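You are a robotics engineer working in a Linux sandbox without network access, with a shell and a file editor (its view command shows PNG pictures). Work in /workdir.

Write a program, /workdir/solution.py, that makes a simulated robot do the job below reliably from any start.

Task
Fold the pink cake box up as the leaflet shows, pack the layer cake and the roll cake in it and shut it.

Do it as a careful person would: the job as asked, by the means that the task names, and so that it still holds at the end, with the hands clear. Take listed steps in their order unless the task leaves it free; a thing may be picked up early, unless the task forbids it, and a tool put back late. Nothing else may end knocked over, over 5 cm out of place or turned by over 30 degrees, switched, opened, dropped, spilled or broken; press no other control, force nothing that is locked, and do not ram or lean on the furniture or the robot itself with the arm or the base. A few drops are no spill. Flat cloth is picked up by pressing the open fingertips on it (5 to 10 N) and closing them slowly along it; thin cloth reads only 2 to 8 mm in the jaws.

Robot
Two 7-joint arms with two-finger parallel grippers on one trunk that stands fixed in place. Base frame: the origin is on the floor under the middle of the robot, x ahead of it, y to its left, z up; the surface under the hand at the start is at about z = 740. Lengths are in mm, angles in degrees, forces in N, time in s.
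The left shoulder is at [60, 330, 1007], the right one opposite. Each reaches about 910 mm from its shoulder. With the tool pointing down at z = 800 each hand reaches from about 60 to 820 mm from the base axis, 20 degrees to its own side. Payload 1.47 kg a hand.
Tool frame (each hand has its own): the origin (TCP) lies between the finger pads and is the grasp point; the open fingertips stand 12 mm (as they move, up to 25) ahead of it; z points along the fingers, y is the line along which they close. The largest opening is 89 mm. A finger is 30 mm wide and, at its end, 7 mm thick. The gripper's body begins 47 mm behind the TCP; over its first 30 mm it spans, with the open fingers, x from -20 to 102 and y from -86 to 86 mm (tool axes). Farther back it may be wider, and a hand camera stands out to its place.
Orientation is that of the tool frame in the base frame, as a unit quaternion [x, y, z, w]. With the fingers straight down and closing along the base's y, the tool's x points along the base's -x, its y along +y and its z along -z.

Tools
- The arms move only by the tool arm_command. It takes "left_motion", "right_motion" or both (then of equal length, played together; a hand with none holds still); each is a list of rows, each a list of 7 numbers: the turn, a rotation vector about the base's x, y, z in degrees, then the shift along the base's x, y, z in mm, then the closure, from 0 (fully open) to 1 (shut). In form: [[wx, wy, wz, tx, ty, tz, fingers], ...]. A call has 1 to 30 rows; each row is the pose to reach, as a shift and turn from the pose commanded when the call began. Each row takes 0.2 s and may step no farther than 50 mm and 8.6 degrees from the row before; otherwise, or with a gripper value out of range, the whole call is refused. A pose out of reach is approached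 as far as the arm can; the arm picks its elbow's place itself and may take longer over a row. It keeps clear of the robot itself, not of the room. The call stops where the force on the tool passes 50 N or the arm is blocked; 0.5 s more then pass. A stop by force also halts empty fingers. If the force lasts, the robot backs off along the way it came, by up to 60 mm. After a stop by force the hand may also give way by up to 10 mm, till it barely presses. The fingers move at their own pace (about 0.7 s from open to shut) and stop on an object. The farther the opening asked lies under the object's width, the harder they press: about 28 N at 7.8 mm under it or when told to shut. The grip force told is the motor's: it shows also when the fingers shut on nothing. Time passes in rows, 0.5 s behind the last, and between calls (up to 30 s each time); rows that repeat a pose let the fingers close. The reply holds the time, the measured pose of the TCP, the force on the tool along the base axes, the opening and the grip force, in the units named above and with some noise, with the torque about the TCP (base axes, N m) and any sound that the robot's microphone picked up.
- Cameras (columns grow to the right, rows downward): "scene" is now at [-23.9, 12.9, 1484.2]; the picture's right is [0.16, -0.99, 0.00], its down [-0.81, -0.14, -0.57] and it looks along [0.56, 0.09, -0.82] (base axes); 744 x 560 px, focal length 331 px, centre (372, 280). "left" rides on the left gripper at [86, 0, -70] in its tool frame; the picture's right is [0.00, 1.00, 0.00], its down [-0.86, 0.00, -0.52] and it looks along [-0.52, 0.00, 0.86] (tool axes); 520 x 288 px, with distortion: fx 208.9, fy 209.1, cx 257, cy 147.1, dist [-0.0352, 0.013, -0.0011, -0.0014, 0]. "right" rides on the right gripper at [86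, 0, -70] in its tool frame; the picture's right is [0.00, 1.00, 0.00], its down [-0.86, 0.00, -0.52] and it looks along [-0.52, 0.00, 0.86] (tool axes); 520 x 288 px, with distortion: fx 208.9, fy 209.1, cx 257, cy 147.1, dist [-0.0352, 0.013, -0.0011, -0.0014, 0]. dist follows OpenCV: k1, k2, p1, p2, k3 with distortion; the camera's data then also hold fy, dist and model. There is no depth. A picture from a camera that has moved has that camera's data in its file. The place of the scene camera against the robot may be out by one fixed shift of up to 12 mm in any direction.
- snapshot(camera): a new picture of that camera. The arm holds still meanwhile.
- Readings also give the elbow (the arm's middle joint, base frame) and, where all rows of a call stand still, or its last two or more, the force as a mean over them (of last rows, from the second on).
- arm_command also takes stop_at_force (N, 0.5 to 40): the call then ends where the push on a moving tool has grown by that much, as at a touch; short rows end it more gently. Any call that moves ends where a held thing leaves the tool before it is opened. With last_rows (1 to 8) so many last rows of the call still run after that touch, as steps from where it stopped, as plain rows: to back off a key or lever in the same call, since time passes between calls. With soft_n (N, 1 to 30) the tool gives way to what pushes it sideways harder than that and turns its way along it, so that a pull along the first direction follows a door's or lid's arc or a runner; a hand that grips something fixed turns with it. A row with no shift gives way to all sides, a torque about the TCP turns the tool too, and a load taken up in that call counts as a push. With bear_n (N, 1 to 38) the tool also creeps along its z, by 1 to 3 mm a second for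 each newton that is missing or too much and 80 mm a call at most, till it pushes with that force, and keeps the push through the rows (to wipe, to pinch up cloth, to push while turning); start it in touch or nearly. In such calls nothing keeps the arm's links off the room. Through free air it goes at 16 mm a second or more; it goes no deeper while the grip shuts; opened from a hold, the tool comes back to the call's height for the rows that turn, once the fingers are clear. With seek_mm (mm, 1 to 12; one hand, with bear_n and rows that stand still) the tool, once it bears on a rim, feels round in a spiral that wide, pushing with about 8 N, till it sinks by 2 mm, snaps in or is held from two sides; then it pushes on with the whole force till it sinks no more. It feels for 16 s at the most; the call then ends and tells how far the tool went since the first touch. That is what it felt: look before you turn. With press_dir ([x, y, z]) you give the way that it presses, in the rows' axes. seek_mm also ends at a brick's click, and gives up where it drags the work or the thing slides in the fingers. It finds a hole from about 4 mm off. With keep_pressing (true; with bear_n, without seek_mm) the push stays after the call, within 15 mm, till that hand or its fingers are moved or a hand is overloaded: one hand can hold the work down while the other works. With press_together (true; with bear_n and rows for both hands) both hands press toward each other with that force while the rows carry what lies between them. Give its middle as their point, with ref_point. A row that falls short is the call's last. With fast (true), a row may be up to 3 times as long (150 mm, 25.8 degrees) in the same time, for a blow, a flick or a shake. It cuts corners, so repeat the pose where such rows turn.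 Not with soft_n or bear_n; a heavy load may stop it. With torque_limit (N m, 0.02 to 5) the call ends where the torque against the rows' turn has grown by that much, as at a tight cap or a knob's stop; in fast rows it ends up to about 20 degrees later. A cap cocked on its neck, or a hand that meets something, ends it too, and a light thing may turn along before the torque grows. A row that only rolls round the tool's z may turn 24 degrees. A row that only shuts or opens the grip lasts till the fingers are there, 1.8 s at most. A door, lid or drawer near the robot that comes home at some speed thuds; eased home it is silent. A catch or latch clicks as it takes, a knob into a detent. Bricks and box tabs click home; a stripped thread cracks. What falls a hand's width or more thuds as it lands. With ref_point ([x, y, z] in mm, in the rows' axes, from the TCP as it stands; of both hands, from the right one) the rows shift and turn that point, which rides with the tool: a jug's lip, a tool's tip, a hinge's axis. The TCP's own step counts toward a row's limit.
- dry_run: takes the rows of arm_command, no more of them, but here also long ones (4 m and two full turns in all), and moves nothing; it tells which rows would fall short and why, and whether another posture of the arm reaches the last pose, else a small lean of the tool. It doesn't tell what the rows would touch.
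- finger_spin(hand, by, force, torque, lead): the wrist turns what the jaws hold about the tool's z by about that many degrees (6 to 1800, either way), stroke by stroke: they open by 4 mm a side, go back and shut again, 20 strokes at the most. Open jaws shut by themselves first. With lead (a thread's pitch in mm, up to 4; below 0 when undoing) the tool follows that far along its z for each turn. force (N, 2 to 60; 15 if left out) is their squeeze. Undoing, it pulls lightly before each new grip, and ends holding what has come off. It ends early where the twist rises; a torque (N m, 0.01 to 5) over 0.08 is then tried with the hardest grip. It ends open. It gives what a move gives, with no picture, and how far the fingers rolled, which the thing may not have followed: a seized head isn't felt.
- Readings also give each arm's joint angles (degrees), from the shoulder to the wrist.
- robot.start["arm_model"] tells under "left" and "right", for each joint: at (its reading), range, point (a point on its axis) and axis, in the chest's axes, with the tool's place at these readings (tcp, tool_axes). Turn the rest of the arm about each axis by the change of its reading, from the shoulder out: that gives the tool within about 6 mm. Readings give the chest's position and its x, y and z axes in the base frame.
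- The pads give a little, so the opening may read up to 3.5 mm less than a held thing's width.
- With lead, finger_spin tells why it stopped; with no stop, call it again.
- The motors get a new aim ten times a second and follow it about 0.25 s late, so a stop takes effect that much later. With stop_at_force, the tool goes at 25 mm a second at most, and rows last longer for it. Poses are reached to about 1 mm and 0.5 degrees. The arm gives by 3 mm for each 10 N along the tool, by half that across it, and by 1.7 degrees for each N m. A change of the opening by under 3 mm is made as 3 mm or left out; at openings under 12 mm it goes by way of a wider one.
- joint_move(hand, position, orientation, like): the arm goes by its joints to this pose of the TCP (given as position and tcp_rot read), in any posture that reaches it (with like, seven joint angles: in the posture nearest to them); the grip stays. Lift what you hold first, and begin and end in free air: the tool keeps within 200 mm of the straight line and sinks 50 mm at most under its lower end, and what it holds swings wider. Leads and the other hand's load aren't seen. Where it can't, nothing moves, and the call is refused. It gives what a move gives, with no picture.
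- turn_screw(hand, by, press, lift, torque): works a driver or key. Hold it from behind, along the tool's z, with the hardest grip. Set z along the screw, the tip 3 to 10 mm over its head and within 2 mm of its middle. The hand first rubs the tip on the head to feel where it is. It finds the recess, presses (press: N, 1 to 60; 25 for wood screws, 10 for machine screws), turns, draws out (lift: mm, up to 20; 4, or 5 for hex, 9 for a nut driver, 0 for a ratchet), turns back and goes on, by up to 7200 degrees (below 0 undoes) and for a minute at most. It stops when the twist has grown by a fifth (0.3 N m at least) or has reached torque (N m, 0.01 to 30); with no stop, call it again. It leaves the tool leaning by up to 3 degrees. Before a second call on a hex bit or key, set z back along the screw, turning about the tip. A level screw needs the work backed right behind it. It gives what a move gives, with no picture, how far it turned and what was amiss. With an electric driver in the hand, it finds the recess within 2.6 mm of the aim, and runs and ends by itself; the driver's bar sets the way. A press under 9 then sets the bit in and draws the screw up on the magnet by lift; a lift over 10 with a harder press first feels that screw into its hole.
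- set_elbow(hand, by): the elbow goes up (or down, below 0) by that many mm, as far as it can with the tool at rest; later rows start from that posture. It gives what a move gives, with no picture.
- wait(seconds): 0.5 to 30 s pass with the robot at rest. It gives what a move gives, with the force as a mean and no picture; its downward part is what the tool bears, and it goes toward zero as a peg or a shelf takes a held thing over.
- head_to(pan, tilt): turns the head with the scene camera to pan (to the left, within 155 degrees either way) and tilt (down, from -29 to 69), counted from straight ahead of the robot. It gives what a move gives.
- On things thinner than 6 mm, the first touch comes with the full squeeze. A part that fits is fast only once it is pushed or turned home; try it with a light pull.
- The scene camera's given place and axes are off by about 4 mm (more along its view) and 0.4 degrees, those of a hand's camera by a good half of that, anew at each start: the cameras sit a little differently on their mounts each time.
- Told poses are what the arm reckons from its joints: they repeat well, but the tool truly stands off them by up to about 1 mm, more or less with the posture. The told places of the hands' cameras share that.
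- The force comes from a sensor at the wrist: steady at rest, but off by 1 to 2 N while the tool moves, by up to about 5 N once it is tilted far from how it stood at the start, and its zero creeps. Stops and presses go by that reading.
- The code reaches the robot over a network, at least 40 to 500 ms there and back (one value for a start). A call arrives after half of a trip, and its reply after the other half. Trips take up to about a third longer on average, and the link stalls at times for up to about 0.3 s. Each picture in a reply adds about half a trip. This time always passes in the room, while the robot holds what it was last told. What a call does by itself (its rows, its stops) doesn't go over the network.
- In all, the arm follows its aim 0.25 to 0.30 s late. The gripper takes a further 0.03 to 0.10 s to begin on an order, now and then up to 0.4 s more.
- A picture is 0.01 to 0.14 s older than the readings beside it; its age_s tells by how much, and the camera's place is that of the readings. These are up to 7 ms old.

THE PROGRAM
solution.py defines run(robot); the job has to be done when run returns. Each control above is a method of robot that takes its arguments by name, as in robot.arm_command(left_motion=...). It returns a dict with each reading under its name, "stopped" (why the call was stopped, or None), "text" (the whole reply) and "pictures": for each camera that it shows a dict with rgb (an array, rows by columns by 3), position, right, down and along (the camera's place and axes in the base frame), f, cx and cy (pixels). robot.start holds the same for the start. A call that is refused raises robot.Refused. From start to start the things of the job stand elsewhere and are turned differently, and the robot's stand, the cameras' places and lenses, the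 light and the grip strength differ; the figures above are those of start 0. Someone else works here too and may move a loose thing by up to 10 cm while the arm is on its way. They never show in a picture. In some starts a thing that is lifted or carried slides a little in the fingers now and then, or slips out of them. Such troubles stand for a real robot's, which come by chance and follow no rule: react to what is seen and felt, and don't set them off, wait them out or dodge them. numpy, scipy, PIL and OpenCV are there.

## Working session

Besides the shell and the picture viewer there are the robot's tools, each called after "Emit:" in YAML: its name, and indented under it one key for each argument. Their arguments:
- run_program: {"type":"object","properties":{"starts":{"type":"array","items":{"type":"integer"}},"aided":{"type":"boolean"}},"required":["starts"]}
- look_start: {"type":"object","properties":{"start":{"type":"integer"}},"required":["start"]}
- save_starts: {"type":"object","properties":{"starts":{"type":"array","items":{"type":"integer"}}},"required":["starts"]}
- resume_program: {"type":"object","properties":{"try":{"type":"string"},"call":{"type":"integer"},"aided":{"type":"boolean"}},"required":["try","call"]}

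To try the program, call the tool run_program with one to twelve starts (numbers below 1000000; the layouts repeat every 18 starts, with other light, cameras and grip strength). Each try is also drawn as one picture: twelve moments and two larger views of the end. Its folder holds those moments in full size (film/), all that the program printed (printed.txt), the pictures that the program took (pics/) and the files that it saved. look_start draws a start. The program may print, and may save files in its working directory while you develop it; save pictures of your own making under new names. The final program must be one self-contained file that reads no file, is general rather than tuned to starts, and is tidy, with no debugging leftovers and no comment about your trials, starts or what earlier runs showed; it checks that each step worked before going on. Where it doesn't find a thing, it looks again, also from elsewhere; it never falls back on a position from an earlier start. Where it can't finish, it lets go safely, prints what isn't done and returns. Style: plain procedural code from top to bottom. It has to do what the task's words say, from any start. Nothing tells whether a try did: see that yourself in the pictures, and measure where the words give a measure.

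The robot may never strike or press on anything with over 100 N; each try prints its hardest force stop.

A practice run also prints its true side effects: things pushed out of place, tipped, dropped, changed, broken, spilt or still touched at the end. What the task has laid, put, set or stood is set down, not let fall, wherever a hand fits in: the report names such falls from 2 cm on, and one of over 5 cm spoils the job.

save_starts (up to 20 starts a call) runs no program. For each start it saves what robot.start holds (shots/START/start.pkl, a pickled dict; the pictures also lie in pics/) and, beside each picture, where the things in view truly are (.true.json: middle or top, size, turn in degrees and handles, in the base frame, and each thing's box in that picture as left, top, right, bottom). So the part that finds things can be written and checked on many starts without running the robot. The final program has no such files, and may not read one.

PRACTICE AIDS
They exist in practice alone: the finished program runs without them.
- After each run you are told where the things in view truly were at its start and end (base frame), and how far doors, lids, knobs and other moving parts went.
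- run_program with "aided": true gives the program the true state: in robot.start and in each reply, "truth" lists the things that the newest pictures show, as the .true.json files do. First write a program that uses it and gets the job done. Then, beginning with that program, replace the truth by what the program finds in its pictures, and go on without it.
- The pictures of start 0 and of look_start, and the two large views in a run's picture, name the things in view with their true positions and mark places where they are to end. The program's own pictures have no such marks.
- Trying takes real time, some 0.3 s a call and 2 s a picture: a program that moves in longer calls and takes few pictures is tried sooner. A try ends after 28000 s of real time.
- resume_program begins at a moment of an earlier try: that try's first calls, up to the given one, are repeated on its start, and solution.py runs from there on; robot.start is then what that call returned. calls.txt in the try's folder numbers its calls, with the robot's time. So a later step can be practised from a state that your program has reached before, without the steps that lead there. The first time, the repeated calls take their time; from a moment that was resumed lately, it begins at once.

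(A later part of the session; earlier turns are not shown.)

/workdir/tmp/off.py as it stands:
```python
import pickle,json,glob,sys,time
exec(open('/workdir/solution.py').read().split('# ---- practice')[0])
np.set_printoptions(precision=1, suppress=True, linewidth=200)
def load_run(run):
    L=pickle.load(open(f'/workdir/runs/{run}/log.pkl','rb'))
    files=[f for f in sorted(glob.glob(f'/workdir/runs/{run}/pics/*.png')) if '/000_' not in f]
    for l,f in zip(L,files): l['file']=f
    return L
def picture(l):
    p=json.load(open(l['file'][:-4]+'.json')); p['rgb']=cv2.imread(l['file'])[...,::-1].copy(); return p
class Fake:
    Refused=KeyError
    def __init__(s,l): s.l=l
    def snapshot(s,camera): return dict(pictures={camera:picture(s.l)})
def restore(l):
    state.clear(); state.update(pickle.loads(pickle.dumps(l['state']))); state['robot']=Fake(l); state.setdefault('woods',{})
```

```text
truly, parts that move: pink cake box left inner wall turns from 90 (shut) to 0 (open) degrees: -0 at the start, -0 to 107 on the way, 90.3 at the end; pink cake box left wall top turns from 90 (shut) to 0 (open) degrees: -0 at the start, -0 to 100.7 on the way, 89 at the end; pink cake box left outer wall turns from 90 (shut) to 0 (open) degrees: 0.1 at the start, -0.5 to 90.5 on the way, 89.5 at the end; pink cake box right outer wall turns from 90 (shut) to 0 (open) degrees: -0 at the start, -0 to 90.5 on the way, 89.5 at the end; pink cake box right wall top turns from 90 (shut) to 0 (open) degrees: 0 at the start, -0.2 to 103.2 on the way, 88.7 at the end; pink cake box left back ear turns from 90 (shut) to 0 (open) degrees: -0 at the start, -1.2 to 163.1 on the way, 89.6 at the end; pink cake box right inner wall turns from 90 (shut) to 0 (open) degrees: 0 at the start, 0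 to 106.3 on the way, 90.6 at the end; pink cake box right back ear turns from 90 (shut) to 0 (open) degrees: -0 at the start, -2.8 to 162.9 on the way, 89.6 at the end
The box is folded, packed and shut.

start 14: the program ran to its end; ended at 716 s after 267 calls; force stops 0; side effects: none; picture: runs/083_start14/film.png
truly, at the start (base frame, mm): pink cake box middle [516.0, -43.0, 741.0], turned -80.0 degrees; layer cake middle [698.0, 249.0, 769.0], turned 117.0 degrees; pink cake box inside top [520.0, -43.0, 742.0], turned -80.0 degrees; roll cake middle [633.0, -381.0, 769.0], turned -122.0 degrees; pink cake box right inner wall middle [548.0, -228.0, 741.0], turned to 0.0 degrees (shut 90.0, open 0.0); pink cake box right front ear middle [447.0, -179.0, 741.0], turned to -0.0 degrees (shut 90.0, open 0.0); pink cake box right wall top middle [543.0, -197.0, 741.0], turned to 0.0 degrees (shut 90.0, open 0.0); pink cake box right outer wall middle [537.0, -167.0, 741.0], turned to 0.0 degrees (shut 90.0, open 0.0); red work board middle [633.0, -381.0, 746.0], turned -122.0 degrees; pink cake box right back ear middle [626.0, -147.0, 741.0], turned to 0.0 degrees (shut 90.0, open 0.0); pink cake box front wall middle [425.0, -59.0, 741.0], turned to 0.0 degrees (shut 90.0, open 0.0); pink cake box back wall middle [607.0, -27.0, 741.0], turned to -0.0 degrees (shut 90.0, open 0.0); pink cake box right lid wing middle [718.0, -119.0, 741.0], turned to 0.0 degrees (shut 90.0, open 0.0)
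truly, at the end (base frame, mm): pink cake box left wall top middle [461.0, 96.0, 799.0], turned to 89.1 degrees (shut 90.0, open 0.0); pink cake box right wall top middle [456.0, -92.0, 799.0], turned to 88.7 degrees (shut 90.0, open 0.0); pink cake box left outer wall middle [461.0, 98.0, 770.0], turned to 89.5 degrees (shut 90.0, open 0.0); pink cake box right outer wall middle [456.0, -94.0, 770.0], turned to 89.5 degrees (shut 90.0, open 0.0); pink cake box left inner wall middle [461.0, 93.0, 770.0], turned to 90.2 degrees (shut 90.0, open 0.0); pink cake box right inner wall middle [456.0, -89.0, 770.0], turned to 90.6 degrees (shut 90.0, open 0.0); pink cake box right lid wing middle [454.0, -82.0, 775.0], turned to 99.7 degrees (shut 90.0, open 0.0); pink cake box lid middle [458.0, 2.0, 797.0], turned to 90.6 degrees (shut 90.0, open 0.0); pink cake box front wall middle [395.0, 4.0, 770.0], turned to 89.1 degrees (shut 90.0, open 0.0); pink cake box tuck flap middle [397.0, 4.0, 769.0], turned to 89.0 degrees (shut 90.0, open 0.0); red work board middle [633.0, -381.0, 746.0], turned -122.0 degrees; pink cake box back wall middle [521.0, 0.0, 770.0], turned to 91.3 degrees (shut 90.0, open 0.0); black work board middle [698.0, 249.0, 746.0], turned 117.0 degrees
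truly, parts that move: pink cake box right inner wall turns from 90 (shut) to 0 (open) degrees: 0 at the start, 0 to 107.3 on the way, 90.6 at the end; pink cake box right front ear turns from 90 (shut) to 0 (open) degrees: -0 at the start, -14 to 165.6 on the way, 89.6 at the end; pink cake box right wall top turns from 90 (shut) to 0 (open) degrees: 0 at the start, -0.1 to 103 on the way, 88.7 at the end; pink cake box right outer wall turns from 90 (shut) to 0 (open) degrees: 0 at the start, 0 to 90.4 on the way, 89.5 at the end; pink cake box right back ear turns from 90 (shut) to 0 (open) degrees: 0 at the start, -4.1 to 166.9 on the way, 89.6 at the end; pink cake box front wall turns from 90 (shut) to 0 (open) degrees: 0 at the start, 0 to 144.7 on the way, 89.1 at the end; pink cake box back wall turns from 90 (shut) to 0 (open) degrees: -0 at the start, -1.8 to 91.6 on the way, 91.3 at the end; pink cake box right lid wing turns from 90 (shut) to 0 (open) degrees: 0 at the start, 0 to 168 on the way, 99.7 at the end
The box is folded, packed and shut.

start 15: the program ran to its end; ended at 1130 s after 394 calls; force stops 0; side effects: none; picture: runs/083_start15/film.png
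truly, at the start (base frame, mm): pink cake box middle [395.0, -30.0, 741.0], turned -79.0 degrees; layer cake middle [528.0, 333.0, 769.0], turned 39.0 degrees; pink cake box inside top [399.0, -29.0, 742.0], turned -79.0 degrees; roll cake middle [599.0, -320.0, 769.0], turned 43.0 degrees; pink cake box right inner wall middle [432.0, -213.0, 741.0], turned to 0.0 degrees (shut 90.0, open 0.0); pink cake box right wall top middle [426.0, -183.0, 741.0], turned to 0.0 degrees (shut 90.0, open 0.0); pink cake box right outer wall middle [420.0, -152.0, 741.0], turned to 0.0 degrees (shut 90.0, open 0.0); pink cake box right back ear middle [508.0, -131.0, 741.0], turned to 0.0 degrees (shut 90.0, open 0.0); red work board middle [599.0, -320.0, 746.0], turned 43.0 degrees; pink cake box right front ear middle [330.0, -167.0, 741.0], turned to -0.0 degrees (shut 90.0, open 0.0); pink cake box left inner wall middle [358.0, 154.0, 741.0], turned to 0.0 degrees (shut 90.0, open 0.0); pink cake box left back ear middle [460.0, 108.0, 741.0], turned to 0.0 degrees (shut 90.0, open 0.0); pink cake box left wall top middle [364.0, 123.0, 741.0], turned to 0.0 degrees (shut 90.0, open 0.0); pink cake box left outer wall middle [370.0, 93.0, 741.0], turned to 0.0 degrees (shut 90.0, open 0.0); pink cake box right lid wing middle [599.0, -100.0, 741.0], turned to 0.0 degrees (shut 90.0, open 0.0); pink cake box left lid wing middle [556.0, 114.0, 741.0], turned to 0.0 degrees (shut 90.0, open 0.0)
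truly, at the end (base frame, mm): black work board middle [528.0, 333.0, 746.0], turned 39.0 degrees; red work board middle [599.0, -320.0, 746.0], turned 43.0 degrees; pink cake box right wall top middle [422.0, -98.0, 799.0], turned to 88.8 degrees (shut 90.0, open 0.0); pink cake box left lid wing middle [431.0, 82.0, 815.0], turned to 92.2 degrees (shut 90.0, open 0.0); pink cake box left wall top middle [436.0, 89.0, 799.0], turned to 81.4 degrees (shut 90.0, open 0.0); pink cake box right outer wall middle [422.0, -101.0, 770.0], turned to 89.6 degrees (shut 90.0, open 0.0); pink cake box left outer wall middle [436.0, 91.0, 770.0], turned to 89.6 degrees (shut 90.0, open 0.0)
truly, parts that move: pink cake box right inner wall turns from 90 (shut) to 0 (open) degrees: 0 at the start, 0 to 106.9 on the way, 90.5 at the end; pink cake box right wall top turns from 90 (shut) to 0 (open) degrees: 0 at the start, -0.2 to 103 on the way, 88.8 at the end; pink cake box right outer wall turns from 90 (shut) to 0 (open) degrees: 0 at the start, 0 to 90.5 on the way, 89.6 at the end; pink cake box right back ear turns from 90 (shut) to 0 (open) degrees: 0 at the start, -3.1 to 165.3 on the way, 89.5 at the end; pink cake box right front ear turns from 90 (shut) to 0 (open) degrees: -0 at the start, -14.7 to 166.9 on the way, 89.6 at the end; pink cake box left inner wall turns from 90 (shut) to 0 (open) degrees: 0 at the start, 0 to 107.5 on the way, 98 at the end; pink cake box left back ear turns from 90 (shut) to 0 (open) degrees: 0 at the start, -1.2 to 160.2 on the way, 89.5 at the end; pink cake box left wall top turns from 90 (shut) to 0 (open) degrees: 0 at the start, -0.1 to 100.6 on the way, 81.4 at the end
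Trouble while trying to shut the lid: a hand fell short of its pose
Not done: could not shut the lid (it did not work in 5 tries); the steps after it are left undone.

start 16: the program ran to its end; ended at 393 s after 149 calls; force stops 0; side effects: none; picture: runs/083_start16/film.png
truly, at the start (base frame, mm): pink cake box middle [539.0, 96.0, 741.0], turned -58.0 degrees; layer cake middle [681.0, 433.0, 769.0], turned -65.0 degrees; pink cake box inside top [542.0, 98.0, 742.0], turned -58.0 degrees; roll cake middle [705.0, -133.0, 769.0], turned 30.0 degrees; pink cake box left inner wall middle [439.0, 255.0, 741.0], turned to 0.0 degrees (shut 90.0, open 0.0); pink cake box left back ear middle [551.0, 247.0, 741.0], turned to 0.0 degrees (shut 90.0, open 0.0); pink cake box left wall top middle [456.0, 228.0, 741.0], turned to 0.0 degrees (shut 90.0, open 0.0); pink cake box left outer wall middle [472.0, 202.0, 741.0], turned to 0.0 degrees (shut 90.0, open 0.0); pink cake box left lid wing middle [639.0, 287.0, 741.0], turned to 0.0 degrees (shut 90.0, open 0.0); pink cake box left front ear middle [397.0, 151.0, 741.0], turned to -0.0 degrees (shut 90.0, open 0.0); pink cake box back wall middle [617.0, 145.0, 741.0], turned to -0.0 degrees (shut 90.0, open 0.0); black work board middle [681.0, 433.0, 746.0], turned -65.0 degrees; pink cake box lid middle [695.0, 193.0, 741.0], turned to 0.0 degrees (shut 90.0, open 0.0); pink cake box front wall middle [460.0, 47.0, 741.0], turned to 0.0 degrees (shut 90.0, open 0.0); pink cake box tuck flap middle [769.0, 240.0, 741.0], turned to -0.0 degrees (shut 90.0, open 0.0); pink cake box right back ear middle [680.0, 41.0, 741.0], turned to 0.0 degrees (shut 90.0, open 0.0)
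truly, at the end (base frame, mm): pink cake box middle [422.0, 0.0, 741.0], turned -90.0 degrees; layer cake middle [681.0, 433.0, 769.0], turned -65.0 degrees; pink cake box inside top [426.0, 0.0, 742.0], turned -90.0 degrees; roll cake middle [705.0, -133.0, 769.0], turned 30.0 degrees; pink cake box right inner wall middle [421.0, -188.0, 741.0], turned to 0.1 degrees (shut 90.0, open 0.0); pink cake box left inner wall middle [423.0, 187.0, 741.0], turned to 0.1 degrees (shut 90.0, open 0.0); pink cake box right wall top middle [422.0, -157.0, 741.0], turned to -0.1 degrees (shut 90.0, open 0.0); pink cake box left wall top middle [423.0, 156.0, 741.0], turned to -0.1 degrees (shut 90.0, open 0.0); pink cake box left front ear middle [378.0, 92.0, 775.0], turned to 91.9 degrees (shut 90.0, open 0.0); pink cake box right front ear middle [377.0, -91.0, 775.0], turned to 94.5 degrees (shut 90.0, open 0.0); pink cake box right outer wall middle [422.0, -125.0, 741.0], turned to 0.0 degrees (shut 90.0, open 0.0); pink cake box left outer wall middle [423.0, 125.0, 741.0], turned to 0.0 degrees (shut 90.0, open 0.0); pink cake box right lid wing middle [543.0, -110.0, 849.0], turned to 0.1 degrees (shut 90.0, open 0.0); pink cake box left lid wing middle [544.0, 109.0, 849.0], turned to 0.1 degrees (shut 90.0, open 0.0); pink cake box left back ear middle [474.0, 93.0, 779.0], turned to 90.6 degrees (shut 90.0, open 0.0); pink cake box right back ear middle [474.0, -89.0, 778.0], turned to 100.6 degrees (shut 90.0, open 0.0)
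truly, parts that move: pink cake box left inner wall turns from 90 (shut) to 0 (open) degrees: 0 at the start, 0 to 0.1 on the way, 0.1 at the end; pink cake box left back ear turns from 90 (shut) to 0 (open) degrees: 0 at the start, -1.2 to 161.8 on the way, 90.6 at the end; pink cake box left wall top turns from 90 (shut) to 0 (open) degrees: 0 at the start, -0.1 to 0.1 on the way, -0.1 at the end; pink cake box left outer wall turns from 90 (shut) to 0 (open) degrees: 0 at the start, -0.9 to 0.1 on the way, 0 at the end; pink cake box left lid wing turns from 90 (shut) to 0 (open) degrees: 0 at the start, 0 to 0.1 on the way, 0.1 at the end; pink cake box left front ear turns from 90 (shut) to 0 (open) degrees: -0 at the start, -17.5 to 162.9 on the way, 91.9 at the end; pink cake box back wall turns from 90 (shut) to 0 (open) degrees: -0 at the start, -1.6 to 80.5 on the way, 61.7 at the end; pink cake box lid turns from 90 (shut) to 0 (open) degrees: 0 at the start, -0.5 to 10.6 on the way, 0.3 at the end
Not done: could not fold the right ears (it did not work in 3 tries); the steps after it are left undone.
```

```bash
cd /workdir; for n in 0 3 6 7 9 10 11 12 13 14 15; do echo "== $n"; grep -E "grip " runs/083_start$n/dev.txt | cut -c1-100; done; for n in 0 6 11; do echo "== $n"; sed -n '/fold the right win/,$p' runs/083_start$n/dev.txt | cut -c1-200; done
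```

```text
== 0
      grip 3.1 at 34.0/33.3 tips 22.2 (shut 22)
      grip 2.9 at 36.5/36.0 tips 24.9 (shut 18)
== 3
      grip 3.2 at 36.4/35.3 tips 20.7 (shut 20)
      grip 2.6 at 37.3/36.0 tips 25.6 (shut 19)
== 6
      grip 5.1 at 34.7/35.3 tips 21.2 (shut 21)
      grip 3.5 at 32.3/34.0 tips 25.4 (shut 22)
== 7
      grip 4.2 at 36.7/35.3 tips 21.5 (shut 22)
      grip 3.7 at 35.5/34.0 tips 25.2 (shut 18)
== 9
      grip 3.2 at 36.8/35.3 tips 21.1 (shut 19)
      grip 3.3 at 34.4/34.0 tips 25.8 (shut 20)
== 10
      grip 2.9 at 36.4/35.3 tips 21.0 (shut 18)
      grip 2.3 at 34.3/34.0 tips 25.0 (shut 22)
== 11
      grip 3.1 at 32.8/33.3 tips 20.9 (shut 18)
      grip 2.6 at 36.7/36.0 tips 25.3 (shut 20)
== 12
      grip 6.7 at 34.3/35.3 tips 20.8 (shut 23)
      grip 3.0 at 34.3/36.0 tips 25.8 (shut 23)
== 13
      grip 3.7 at 36.4/35.3 tips 21.5 (shut 23)
      grip 3.1 at 36.0/36.0 tips 25.7 (shut 20)
== 14
      grip 2.7 at 36.4/35.3 tips 21.3 (shut 16)
      grip 2.7 at 36.4/36.0 tips 25.1 (shut 17)
== 15
      grip 3.3 at 36.4/35.3 tips 20.9 (shut 23)
      grip 3.4 at 36.0/36.0 tips 25.1 (shut 23)
== 0
 533 fold the right win [437.  61.   0.] err [-3.4  0.3 -0.8] RW=99/92 back=nan/84 lid=nan/6
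      scene layer [655. 398. 752. -51.] err [-1.5 -6.5  0.   0.9]
      left layer [655. 398. 752. -51.] err [ 2.8 -0.5  2.6  0.4]
      left layer [655. 398. 752. -51.] err [ 2.9 -0.8  1.8  0.3]
   [stop] pack the layer cake stopped in row 5 (left hand): the held thing left the tool; the commanded pose is now the measured one
      grip 3.1 at 34.0/33.3 tips 22.2 (shut 22)
      left layer [375. 280. 780. -91.] err [-0.9 -0.3  1.9 -1.6]
 576 pack the layer cak [437.  61.   0.] err [-3.6  0.1 -0.8] 
      scene layer [423.  62. 742. -91.] err [-1.1  2.9  0.  -1.3]
 601 push the layer cak [437.  63.  -1.] err [-3.6  0.   0.2] 
      scene layer [475.  64. 742. -92.] err [-2.6  1.1  0.   2.1]
      scene roll  [ 618. -226.  752.  132.] err [-3.6  2.5  0.  -0.3]
      right roll  [ 618. -226.  752.  132.] err [-0.6  0.2  6.1  0.1]
      right roll  [ 618. -226.  752.  132.] err [-0.9  0.8  7.   0.1]
      grip 2.9 at 36.5/36.0 tips 24.9 (shut 18)
      right roll  [ 370. -152.  782.   90.] err [-0.7 -6.2  0.3 -0. ]
 639 pack the roll cake [437.  63.  -1.] err [-3.1  0.   0. ] 
      scene roll  [414.  69. 741.  90.] err [2.7 0.9 1.  2.8]
 693 shut the lid [437.  63.  -1.] err [-4.4 -1.1 -0.8] lid=91/85 tuck=nan/90 back=nan/86
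 699 shut the lid [437.  63.  -1.] err [-4.4 -1.1 -0.8] 
   side view: lid 92.8 True true 90.8 None 89.3
The box is folded, packed and shut.
== 6
 585 fold the right win [457.  -1.  -3.] err [-1.4 -1.4 -0.1] RW=99/95 back=nan/84 lid=nan/7
      scene layer [638. 435. 752. -50.] err [-1.  -6.   0.   0.9]
      left layer [638. 435. 752. -50.] err [ 5.8 -1.8  4.7  0. ]
      left layer [638. 435. 752. -50.] err [ 5.  -2.   2.7  0. ]
      grip 5.1 at 34.7/35.3 tips 21.2 (shut 21)
      left layer [406. 220. 782. -94.] err [ 0.6 -5.1  0.4 -0.8]
 634 pack the layer cak [457.  -1.  -3.] err [-1.4 -1.4  0. ] 
      scene layer [445.   3. 742. -93.] err [ 1.6  2.6  0.  -1.6]
 659 push the layer cak [457.  -1.  -2.] err [-2.4 -0.5 -0.1] 
      scene layer [498.   1. 742. -92.] err [-1.3 -2.   0.   1. ]
      scene roll  [ 618. -220.  752.  -93.] err [-0.9  3.   0.   0.1]
      right roll  [ 618. -220.  752.  -93.] err [0.9 2.  3.  0.3]
      right roll  [ 618. -220.  752.  -93.] err [1.  1.9 6.1 0.4]
   [stop] pack the roll cake stopped in row 5 (right hand): the held thing left the tool; the commanded pose is now the measured one
      grip 3.5 at 32.3/34.0 tips 25.4 (shut 22)
      right roll  [ 387. -217.  775.  -92.] err [-3.6 -2.6  7.6 -0.7]
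 708 pack the roll cake [457.  -1.  -2.] err [-2.4 -0.9 -0.3] 
      scene roll  [435.   3. 741. -92.] err [ 0.4 -0.9  1.   1.5]
 770 shut the lid [457.  -1.  -2.] err [-2.4  4.6 -1.8] lid=91/85 tuck=nan/90 back=nan/87
 777 shut the lid [456.   4.  -3.] err [-1.4 -0.4 -0.8] 
   side view: lid 92.6 True true 90.8 None 89.3
The box is folded, packed and shut.
== 11
 533 fold the right win [434.  -1.   1.] err [-3.1 -2.8  0.8] RW=96/96 back=nan/84 lid=nan/6
      scene layer [550. 293. 752.  99.] err [-7.  -1.2  0.   0.3]
      left layer [550. 293. 752.  99.] err [-1.9 -1.  -3.6 -0.9]
      left layer [550. 293. 752.  99.] err [-2.1 -1.8 -4.9 -0.8]
   [stop] pack the layer cake stopped in row 5 (left hand): the held thing left the tool; the commanded pose is now the measured one
      grip 3.1 at 32.8/33.3 tips 20.9 (shut 18)
      left layer [364. 211. 783.  92.] err [-3.2 -2.5 -0.9 -4.4]
 578 pack the layer cak [434.  -1.   1.] err [-3.6 -2.4  1.2] 
      scene layer [420.  -2. 742.  92.] err [-2.6  1.1  0.   2.4]
 603 push the layer cak [434.  -1.   1.] err [-4.4 -2.4  1.2] 
      scene layer [473.  -2. 742.  88.] err [ 0.6 -3.4  0.  -1.1]
      scene roll  [ 561. -373.  752.   14.] err [3.  1.4 0.  0.2]
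      right roll  [ 561. -373.  752.   14.] err [-0.2 -2.   0.4  0.2]
      right roll  [ 561. -373.  752.   14.] err [-0.6 -2.2 -0.9  0.2]
      grip 2.6 at 36.7/36.0 tips 25.3 (shut 20)
      right roll  [ 378. -222.  739.   92.] err [-2.9 -3.1 43.   1.8]
   [stop] pack the roll cake stopped in row 10 (right hand): the held thing left the tool; the commanded pose is now the measured one
 643 pack the roll cake [434.  -1.   1.] err [-4.  -2.4  1.5] 
      scene roll  [412. -51. 740. -87.] err [19.  -9.4  2.  20.1]
      scene roll  [412. -51. 740. -87.] err [13.4 -9.8 12.  22.2]
      right roll  [420.   9. 740. -77.] err [  3.5 -11.8  18.8   3.9]
      right roll  [419.  41. 740. -73.] err [ 1.   0.2 -2.7 -0.5]
      right roll  [420.  41. 740. -73.] err [ 0.  -3.2 -9.5 -0.1]
      right roll  [420.  41. 740. -73.] err [ 0.8 -2.4 -4.6 -0.3]
Trouble while trying to pack the roll cake: the fingers came down on top of the roll cake
 670 pack the roll cake [441.  65.  16.] err [-0.9 -2.4  0.9] 
      scene roll  [420.  41. 740. -73.] err [-4.9 -3.9  2.  -2.4]
Trouble while trying to shut the lid: a hand fell short of its pose
The left hand could not move away freely: a hand fell short of its pose
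   [short] shut the lid arm_command ['right hand out of reach, approached as far as the arm can: row 3 (row 3: the arm would meet the other arm; short by 33.0 mm and 0.0 degrees)'] [[245.0, 3.0, 914.0
The right hand could not move away freely: a hand fell short of its pose
 708 shut the lid [424.  56.  17.] err [-4.1 -3.9  0.4] lid=74/85 tuck=100/90 back=nan/86
 715 shut the lid [424.  56.  17.] err [-4.1 -3.9  0.4] 
   side view: lid 80.4 False true 74.2 100.2 89.4
 735 shut the lid [424.  56.  17.] err [-4.1 -3.9  0.4] lid=76/85 tuck=99/90 back=89/84
 741 shut the lid [424.  56.  17.] err [-4.1 -3.9  0.4] 
   side view: lid 84.5 False true 75.7 98.8 89.3
 762 shut the lid [424.  56.  17.] err [ 0.2 -2.9  0.2] lid=76/87 tuck=98/76 back=nan/90
 769 shut the lid [424.  56.  17.] err [-2.1 -2.9  0.9] 
   side view: lid 79.2 False true 76.2 98.4 89.4
 790 shut the lid [424.  56.  17.] err [-4.3 -3.9  0.4] lid=76/85 tuck=98/90 back=nan/84
 797 shut the lid [424.  56.  17.] err [-4.1 -3.9  0.4] 
   side view: lid 86.2 True true 76.3 98.3 89.4
The box is folded, packed and shut.
```

```bash
cd /workdir && ls -lt *.py tmp/*.py | head -40; ls runs | tail -60 | tr '\n' ' '
```

```text
-rw-r--r-- 1 agent agent 56861 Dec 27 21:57 solution.py
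-rw-r--r-- 1 agent agent   201 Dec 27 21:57 x3.py
-rw-r--r-- 1 agent agent  6990 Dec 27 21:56 stub.py
-rw-r--r-- 1 agent agent  2479 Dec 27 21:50 tmp/resume.py
-rw-r--r-- 1 agent agent  1584 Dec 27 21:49 x2.py
-rw-r--r-- 1 agent agent 21801 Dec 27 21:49 tmp/e_steps_081.py
-rw-r--r-- 1 agent agent  1601 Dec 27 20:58 rs.py
-rw-r--r-- 1 agent agent    92 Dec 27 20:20 x1.py
-rw-r--r-- 1 agent agent   729 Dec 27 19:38 tmp/t1.py
-rw-r--r-- 1 agent agent   793 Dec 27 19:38 tmp/off.py
-rw-r--r-- 1 agent agent   957 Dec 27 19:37 tmp/t7.py
-rw-r--r-- 1 agent agent   935 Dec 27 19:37 tmp/t6.py
-rw-r--r-- 1 agent agent   529 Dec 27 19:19 tmp/x.py
-rw-r--r-- 1 agent agent  1329 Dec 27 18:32 tmp/t5.py
-rw-r--r-- 1 agent agent   564 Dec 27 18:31 tmp/t4.py
-rw-r--r-- 1 agent agent   544 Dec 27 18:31 tmp/t3.py
-rw-r--r-- 1 agent agent   598 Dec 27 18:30 tmp/t2.py
-rw-r--r-- 1 agent agent  1005 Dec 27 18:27 tmp/cast.py
-rw-r--r-- 1 agent agent   684 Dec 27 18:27 mos.py
-rw-r--r-- 1 agent agent   518 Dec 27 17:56 tmp/lay.py
-rw-r--r-- 1 agent agent   621 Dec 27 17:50 tmp/v2.py
-rw-r--r-- 1 agent agent  1071 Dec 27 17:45 tmp/v1.py
-rw-r--r-- 1 agent agent  1691 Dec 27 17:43 tmp/c2.py
-rw-r--r-- 1 agent agent  2856 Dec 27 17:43 rec.py
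-rw-r--r-- 1 agent agent  2093 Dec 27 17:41 tmp/col.py
-rw-r--r-- 1 agent agent    54 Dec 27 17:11 e17.py
-rw-r--r-- 1 agent agent  3543 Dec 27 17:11 lib2.py
-rw-r--r-- 1 agent agent   385 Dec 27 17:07 e16.py
-rw-r--r-- 1 agent agent  1229 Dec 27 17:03 e15.py
-rw-r--r-- 1 agent agent 12420 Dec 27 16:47 lib1.py
-rw-r--r-- 1 agent agent   402 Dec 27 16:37 e14.py
-rw-r--r-- 1 agent agent   493 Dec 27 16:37 tmp/c1.py
-rw-r--r-- 1 agent agent  7938 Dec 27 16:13 lib0.py
-rw-r--r-- 1 agent agent  2495 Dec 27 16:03 chk.py
-rw-r--r-- 1 agent agent   881 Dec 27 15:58 e11.py
-rw-r--r-- 1 agent agent  1053 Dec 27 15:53 e13.py
-rw-r--r-- 1 agent agent   799 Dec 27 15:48 tmp/g.py
-rw-r--r-- 1 agent agent   469 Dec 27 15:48 e12.py
-rw-r--r-- 1 agent agent  1771 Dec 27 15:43 model.py
-rw-r--r-- 1 agent agent  2488 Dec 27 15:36 e10.py
050_start9 051_start9 052_start9 053_start9 054_start9 055_start9 056_start4 057_start9 058_start9 059_start9 060_start9 061_start9 062_start9 063_start2 064_start11 064_start13 064_start2 064_start4 065_start4 066_start4 067_start4 068_start4 069_start4 070_start0 070_start1 070_start3 070_start4 070_start5 071_start1 072_start19 072_start4 072_start5 072_start8 073_start4 074_start4 075_start2 076_start0 076_start1 076_start2 076_start4 076_start5 076_start8 077_start8 078_start8 079_start8 080_start8 081_start8 082_start8 083_start0 083_start10 083_start11 083_start12 083_start13 083_start14 083_start15 083_start16 083_start3 083_start6 083_start7 083_start9 
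```

```bash
cd /workdir && for f in tmp/t1.py tmp/t6.py tmp/t7.py x1.py tmp/x.py; do echo "--- $f"; cat $f; done; for r in 065_start4 066_start4 067_start4 068_start4 069_start4 070_start4 071_start1 072_start4 073_start4 074_start4; do echo "== $r: $(ls runs/$r | tr '\n' ' ')"; head -c 900 runs/$r/printed.txt; done
```

```text
--- tmp/t1.py
exec(open('/workdir/tmp/off.py').read())
ims=[]
for run in ('046_start1','046_start7','046_start9','047_start2','047_start7','047_start9','064_start2','064_start4','064_start11','064_start13'):
    out=[]
    for l in [l for l in load_run(run) if l['camera']!='scene' and l['task'].startswith('meas')][:2]:
        restore(l); v=photograph(l['camera']); t=l['true']['pose']
        p,_,f=box_in(v,{})
        out.append('%s %s %.2f'%(table_edge(v,t),p-t,f))
        ims.append(cv2.resize(np.dstack([(v['wood']+1)*127]*2+[np.maximum(v['card']*255,(v['wood']+1)*127)]).clip(0,255).astype(np.uint8),None,fx=.6,fy=.6))
    print(run,' | '.join(out))
cv2.imwrite('tmp/m.png',np.vstack([np.hstack(ims[i:i+4]) for i in range(0,20,4)]))
--- tmp/t6.py
exec(open('/workdir/tmp/off.py').read())
def show(v,l):
    im=cv2.imread(l['file']); m=np.dstack([np.maximum(v['roll cake'],0)*0+np.maximum(v['wood'],0)*255,np.maximum(v['roll cake'],0)*255+np.maximum(v['layer cake'],0)*120,np.maximum(v['card'],0)*255]).clip(0,255).astype(np.uint8)
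    return np.hstack([im,m])
ims=[]
L=load_run('064_start11')
for l in L:
    if l['camera']!='scene' and len(ims)<2:
        restore(l); v=photograph(l['camera']); t=l['true']['pose']; p,_,f=box_in(v,{}); print(table_edge(v,t),p-t,f); ims.append(show(v,l))
l=load_run('064_start2')[37]; restore(l); v=photograph(l['camera']); ims.append(show(v,l))
im=cv2.imread(l['file']).astype(float); lg=np.log(im+4)
for nm,(x,y) in dict(roll=(255,110),roll2=(255,230),wood=(150,80),card=(460,150),wood2=(250,280)).items(): print(nm,im[y,x],(lg[y,x,2]-lg[y,x,1]).round(2)*100,(lg[y,x,0]-lg[y,x,1])*100,v['roll cake'][y,x])
cv2.imwrite('tmp/m.png',np.vstack(ims))
--- tmp/t7.py
exec(open('/workdir/tmp/off.py').read())
def wood_of(rgb):
    light = np.log(cv2.GaussianBlur(rgb.astype(np.float32), (0, 0), 0.8) + 4)
    hues, wood = light[..., ::2] - light[..., 1:2], WOOD
    for _ in range(4):
        alike = hues[::3, ::3][np.linalg.norm(hues[::3, ::3] - wood, axis=2) < 0.17]
        wood = np.median(alike, axis=0) if len(alike) > 400 else wood
    return wood
for run in ('064_start2','064_start4','064_start13','064_start11','047_start7','047_start9','046_start1'):
    for cam in ('scene','left','right'):
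        fs=sorted(glob.glob(f'runs/{run}/pics/*_{cam}.png'))
        if cam=='scene': fs=fs[::5]
        print(run[4:],cam[0],' '.join('%d/%d'%tuple(100*wood_of(cv2.imread(f)[...,::-1])) for f in fs))
W={c:np.array([wood_of(cv2.imread(f'shots/{n}/pics/000_{c}.png')[...,::-1]) for n in range(36)]) for c in ('scene','left','right')}
for c in W: print(c,(W[c].mean(0)*100),W[c].std(0)*100,W[c].min(0)*100,W[c].max(0)*100)
--- x1.py
_stow = stow
def stow(*a):
    global call
    keep = call; trace(); _stow(*a); call = keep
--- tmp/x.py
state_fix = True
_ll = lift_lid
def lift_lid(pose):
    global call
    inner = call
    def call(control, **a):
        r = inner(control, **a); t = r['truth']; b = [x for x in t if x['name'] == 'pink cake box']
        print('   ', control[:3], [h[0] for h in HAND.values() if h + '_motion' in a], np.round(r['left_force']), np.round(r['right_force']), r['right_gripper_width'], b and (b[0]['centre'], b[0]['yaw'], b[0]['tilt']), angles(['back', 'front', 'lid', 'tuck']).split(' box')[0]); return r
    _ll(pose); raise Enough
== 065_start4: calls.txt dev.txt film film.png log.pkl pics printed.txt solution.py 
      scene layer [ 671.  388.  752. -150.] err [-2.  -4.8  0.   0.8]
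      left layer [ 671.  388.  752. -150.] err [-1.   0.9  0.9  0.4]
      left layer [ 671.  388.  752. -150.] err [-0.9  0.4  0.2  0.4]
      left layer [439. 214. 782.  87.] err [-0.5  0.8 -0.3  3.1]
 625 pack the layer cak [488.  -3.  -2.] err [1.2 1.1 0.4] 
      scene layer [480.  -3. 742.  88.] err [ 5.2  4.1  0.  -1.8]
Trouble while trying to push the layer cake back: there is no room for the fingers before the layer cake
 651 push the layer cak [478.  -2.  -2.] err [ 2.9  1.6 -0.1] 
      scene layer [506.  -4. 742.  87.] err [1.9 1.1 0.  0.1]
      scene roll  [ 711. -298.  752. -155.] err [-0.8  3.9  0.  -1.7]
      right roll  [ 711. -298.  752. -155.] err [-0.6  0.5  3.1 -0.3]
      right roll  [ 711. -298.  752. -155.] err [-0.6  0.1  2.7 -0.2]
      right roll  [ 413. -212.  782.  -92.] err [-1.9 -5.2  0== 066_start4: calls.txt dev.txt film film.png log.pkl pics printed.txt solution.py 
      scene roll  [ 711. -298.  752. -155.] err [ 1.   3.2  0.  -1. ]
      right roll  [ 711. -298.  752. -155.] err [-0.8  0.2  2.2 -0.2]
      right roll  [ 711. -298.  752. -155.] err [-0.8  0.   3.6 -0.2]
roll cake 15 (array([ 1.9, -0.6, 26. ]), 1, 3.3, 35.7)
    606.9 (array([ 0.6,  0.3, 31. ]), 9, 3.2, 35.7)
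    612.0 (array([ 1.1, -0.2, 31.2]), 9, 2.9, 35.7)
    616.8 (array([ 1.1, -0.5, 31.9]), 9, 2.9, 35.7)
    621.8 (array([ 0.5, -0.4, 31.4]), 9, 2.8, 35.4)
    626.6 (array([ 0.6,  0.2, 32.3]), 8, 2.5, 35.4)
    631.5 (array([ 0.7, -0.6, 32.8]), 8, 2.2, 35.4)
   [stop] fold the right wing stopped in row 11 (right hand): the held thing left the tool; the commanded pose is now the measured one
    634.8 stopped in row 11 (right hand): the held thing left the tool; the commanded pose is now the measured one
      scene roll  [ 696. -306.  752. -166.] err [-2.2  1.8  0.  -1.4]
   == 067_start4: calls.txt dev.txt film film.png log.pkl pics printed.txt solution.py 
      scene roll  [ 711. -298.  752. -155.] err [ 1.   3.2  0.  -1. ]
s 2.2/35.4 s 3.5/34.3 s 3.9/34.7 s 4.0/34.0 s 3.7/34.3 s 3.5/34.3 s 3.4/34.7    [stop] fold the right wing stopped in row 11 (right hand): the held thing left the tool; the commanded pose is now the measured one
s 1.8/35.4 
      scene layer [ 671.  388.  752. -150.] err [-1.8 -4.8  0.   0.6]
   [stop] fold the right wing stopped in row 11 (left hand): the held thing left the tool; the commanded pose is now the measured one
s 4.0/35.7 s 3.9/35.7 s 1.8/35.4 
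done
== 068_start4: calls.txt dev.txt film film.png log.pkl pics printed.txt solution.py 
   [stop] fold the right wing stopped in row 6 (left hand): the held thing left the tool; the commanded pose is now the measured one
39 1 F 1.8 1.1 1.1 1.4 1.6 w 38.1..39.4
39 -1 F 1.5 1.3 1.5 1.5 1.7 w 38.1..39.1
   [stop] fold the right wing stopped in row 6 (right hand): the held thing left the tool; the commanded pose is now the measured one
   [stop] fold the right wing stopped in row 6 (left hand): the held thing left the tool; the commanded pose is now the measured one
   [stop] fold the right wing stopped in row 6 (left hand): the held thing left the tool; the commanded pose is now the measured one
   [stop] fold the right wing stopped in row 6 (left hand): the held thing left the tool; the commanded pose is now the measured one
   [stop] fold the right wing stopped in row 5 (left hand): the held thing left the tool; the commanded pose is now the measured one
   [stop] fold the r== 069_start4: calls.txt dev.txt film film.png log.pkl pics printed.txt solution.py 
{'name': 'layer cake', 'centre': [671.0, 388.0, 769.0], 'size': [140.0, 42.0, 34.0], 'yaw': -150.0, 'tilt': 0, 'foot_top_z': [752.0, 786.0]}
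38 2.2/37.7 1.6/37.7 | 2.0/37.7 2.0/37.7 | 2.2/37.7 2.2/37.7 | 1.9/37.7 1.6/37.7
38 2.3/38.4 2.2/38.4 | 1.8/38.4 1.5/38.4 | 1.2/38.4 1.6/38.4 | 1.3/38.4 0.8/38.4
38 2.3/37.7 2.1/37.7 | 2.7/37.7 1.3/37.7 | 1.9/37.7 1.5/37.7 | 2.0/37.7 1.8/37.7
37 2.5/37.7 6.6/38.1 STOP | 2.2/37.7 0.8/37.1 STOP | 2.6/37.7 1.3/37.1 | 2.5/37.7 1.4/37.1
37 3.4/36.7 0.5/37.7 | 2.8/36.7 1.1/37.7 | 3.0/36.7 1.2/37.7 | 3.0/36.7 1.2/37.7
37 2.0/37.7 2.0/36.4 | 1.9/37.7 1.8/36.4 | 2.4/37.7 2.0/36.4 | 2.2/37.7 1.8/36.4
{'name': 'layer cake', 'centre': [671.0, 388.0, 769.0], 'size': [140.0, 42.0, 34.0], 'yaw': -150.0, 'tilt': 0, 'foot_top_z': [752.0, 786.0]}
time_s: 645.2
left_position: [670.8, 387.6, 794.0]
left_tcp_rot: [0.966, 0.257, -0.004, 0.0]
left_force: [0.1, 0.7, 2.3]
l== 070_start4: calls.txt dev.txt film film.png log.pkl pics printed.txt solution.py 
38.5 layer cake 1.9S:1 2.1:1 2.8:1 2.2s:5 2.3s:7 2.5s:1 0.6S:16 1.5:17 1.6:16 1.9s:7 1.9s:18 1.3s:17 0.8S:17 0.1S:18 1.0s:12 0.9S:19 1.1:18 1.2s:9 0.9:18 1.0:18 1.4:17 0.4S:18 0.7S:17 1.8:18
38.5 roll cake 0.8S:1 0.8:0 1.1:1 1.1:0 1.5:0 1.0:0 1.6:0 1.5:0 0.9:1 1.4:0 1.4:0 1.7:0 1.0:0 1.8:0 1.4:0 1.9:0 1.3:1 1.8:0 1.7:0 0.6:0 1.9:0 1.5:7 0.8:1 1.6:0
The box is folded, packed and shut.
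== 071_start1: calls.txt dev.txt film film.png log.pkl pics printed.txt solution.py 
0 4.1/36.5 3.8/36.5 3.9/36.5 Fz 1.7 [140.0, 42.0, 34.0] 0 {}
0 3.3/36.8 3.3/36.8 3.5/36.8 Fz 2.5 [140.0, 42.0, 34.0] 0 {}
0 4.2/36.0 3.9/36.5 4.5/36.5 Fz 2.2 [140.0, 42.0, 34.0] 0 {}
0 3.7/36.5 3.8/36.8 3.7/36.8 Fz 1.7 [140.0, 42.0, 34.0] 0 {}
0 4.7/36.0 4.5/36.0 4.6/36.0 Fz 2.5 [140.0, 42.0, 34.0] 0 {}
0 3.8/36.5 3.5/36.5 3.8/36.5 Fz 1.9 [140.0, 42.0, 34.0] 0 {}
1 3.7/36.8 3.7/36.8 3.5/36.8 Fz 2.3 [140.0, 42.0, 34.0] 0 {}
1 3.7/36.0 3.6/36.0 3.6/36.0 Fz 2.3 [140.0, 42.0, 34.0] 0 {}
1 3.4/36.5 3.5/36.5 3.9/36.5 Fz 2.0 [140.0, 42.0, 34.0] 0 {}
2 3.9/36.5 4.7/36.0 4.1/36.0 Fz 2.0 [140.0, 42.0, 34.0] 0 {}
2 3.9/36.8 3.1/36.8 2.9/36.8 Fz 2.2 [140.0, 42.0, 34.0] 0 {}
2 3.6/36.5 3.9/36.5 3.7/36.5 Fz 2.4 [140.0, 42.0, 34.0] 0 {}
3 4.4/36.0 4.3/36.0 3.9/36.0 Fz 2.7 [140.0, 42.0, 34.0] 0 {}
3 3.2/36.8 3.1/36.5 2.8/36.5 Fz 2.2 [140.0, 42.0, 34.0] 0 {}
4 3.8/36.5 4.1/36.5 4.1/36.5 Fz 2.5 [140.0, 42== 072_start4: calls.txt dev.txt film film.png log.pkl pics printed.txt solution.py 
35 layer cake 3.6 0.3Ss:7 0.5S:9 1.9s:7 0.3SS:9 1.5:9 0.2S:8 1.2s:7 1.7:9 0.8:8 1.1s:8 1.1:8 0.5:8 0.7:9 1.6:8 1.6:9 0.5:8 1.4s:7 0.9:8 1.0:9 0.5S:8 2.7s:4 2.2:6 0.4:8
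36.5 roll cake 2.5 4.0 2.5 1.2S 1.5 2.2 2.6 1.9 2.1 0.5S 1.6 2.6 1.6 1.9 1.5 1.3 1.2 0.9 2.0 1.9 2.0 1.7 1.9 1.6
The box is folded, packed and shut.
== 073_start4: calls.txt dev.txt film film.png log.pkl pics printed.txt solution.py 
shut force [21.2, 20.0] [0.0, 0.0]
air 0.0/0.4 0.0/0.4 0.1/0.4 0.0/0.4 0.1/0.4 0.0/0.4 0.0/0.4 0.0/0.4
35.0 -- 0.7/0.7S 0.6/0.7 0.8/0.7 z0.1
30.0 up 5.1/1.6 5.1/1.6 5.4/1.6 z0.6
30.0 -- 7.0/0.3 0.5/1.3S 1.5/0.3 z0.7
26.4 up 3.8/1.5 3.6/1.5 3.9/1.5 z-0.3
26.4 -- 22.1/-1.6 2.1/0.8 1.8/0.8 z-0.3
23.4 up 6.4/1.8 6.5/1.4 6.8/1.4 z0.2
23.4 -- 7.3/1.4 6.9/1.4 7.0/1.4 z2.4
23.4 up 6.1/2.1 5.4/1.4 6.0/1.4 z0.1
23.4 -- 3.1/1.1 5.5/1.8 5.3/1.8 z0.5
23.4 up 7.1/1.4 6.7/1.4 7.0/1.4 z0.0
23.4 -- 6.3/1.4 6.7/1.4 6.6/1.4 z2.5
23.4 up 10.9/0.7 6.2/1.4 7.2/1.4 z0.2
23.4 -- 6.0/1.4 6.9/1.4 7.0/1.4 z0.5
23.4 up 5.5/1.4 6.3/1.4 5.7/1.4 z0.0
23.4 -- 6.0/1.8 6.3/1.8 5.5/1.8 z1.1
23.4 up 5.4/1.8 5.2/1.8 6.2/1.8 z0.6
air 0.0/0.4 0.0/0.4 0.0/0.4 0.1/0.4 0.0/0.4 0.1/0.4 0.1/0.4 0.1/0.4
35.0 -- 4.5/0.4 4.6/0.4 4.7/0.4 z0.4
35.0 up 4.6/0.7 4.5/0.4 4.6/0.4 z0.0
35.0 -- 3.9/1.7S 2.2/0.4 2.5/0.4 z0.7
35.0 up 3.5/-0.3 2== 074_start4: calls.txt dev.txt film film.png log.pkl pics printed.txt solution.py 
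27 39 2.0 1.7 1.6:2/0 2.0S:18/0 0.0:765/180 :764/180
23 38.5 0.9 0.9 2.6:3/2 1.1S:9/12 1.3:10/12 :9/12
done
```

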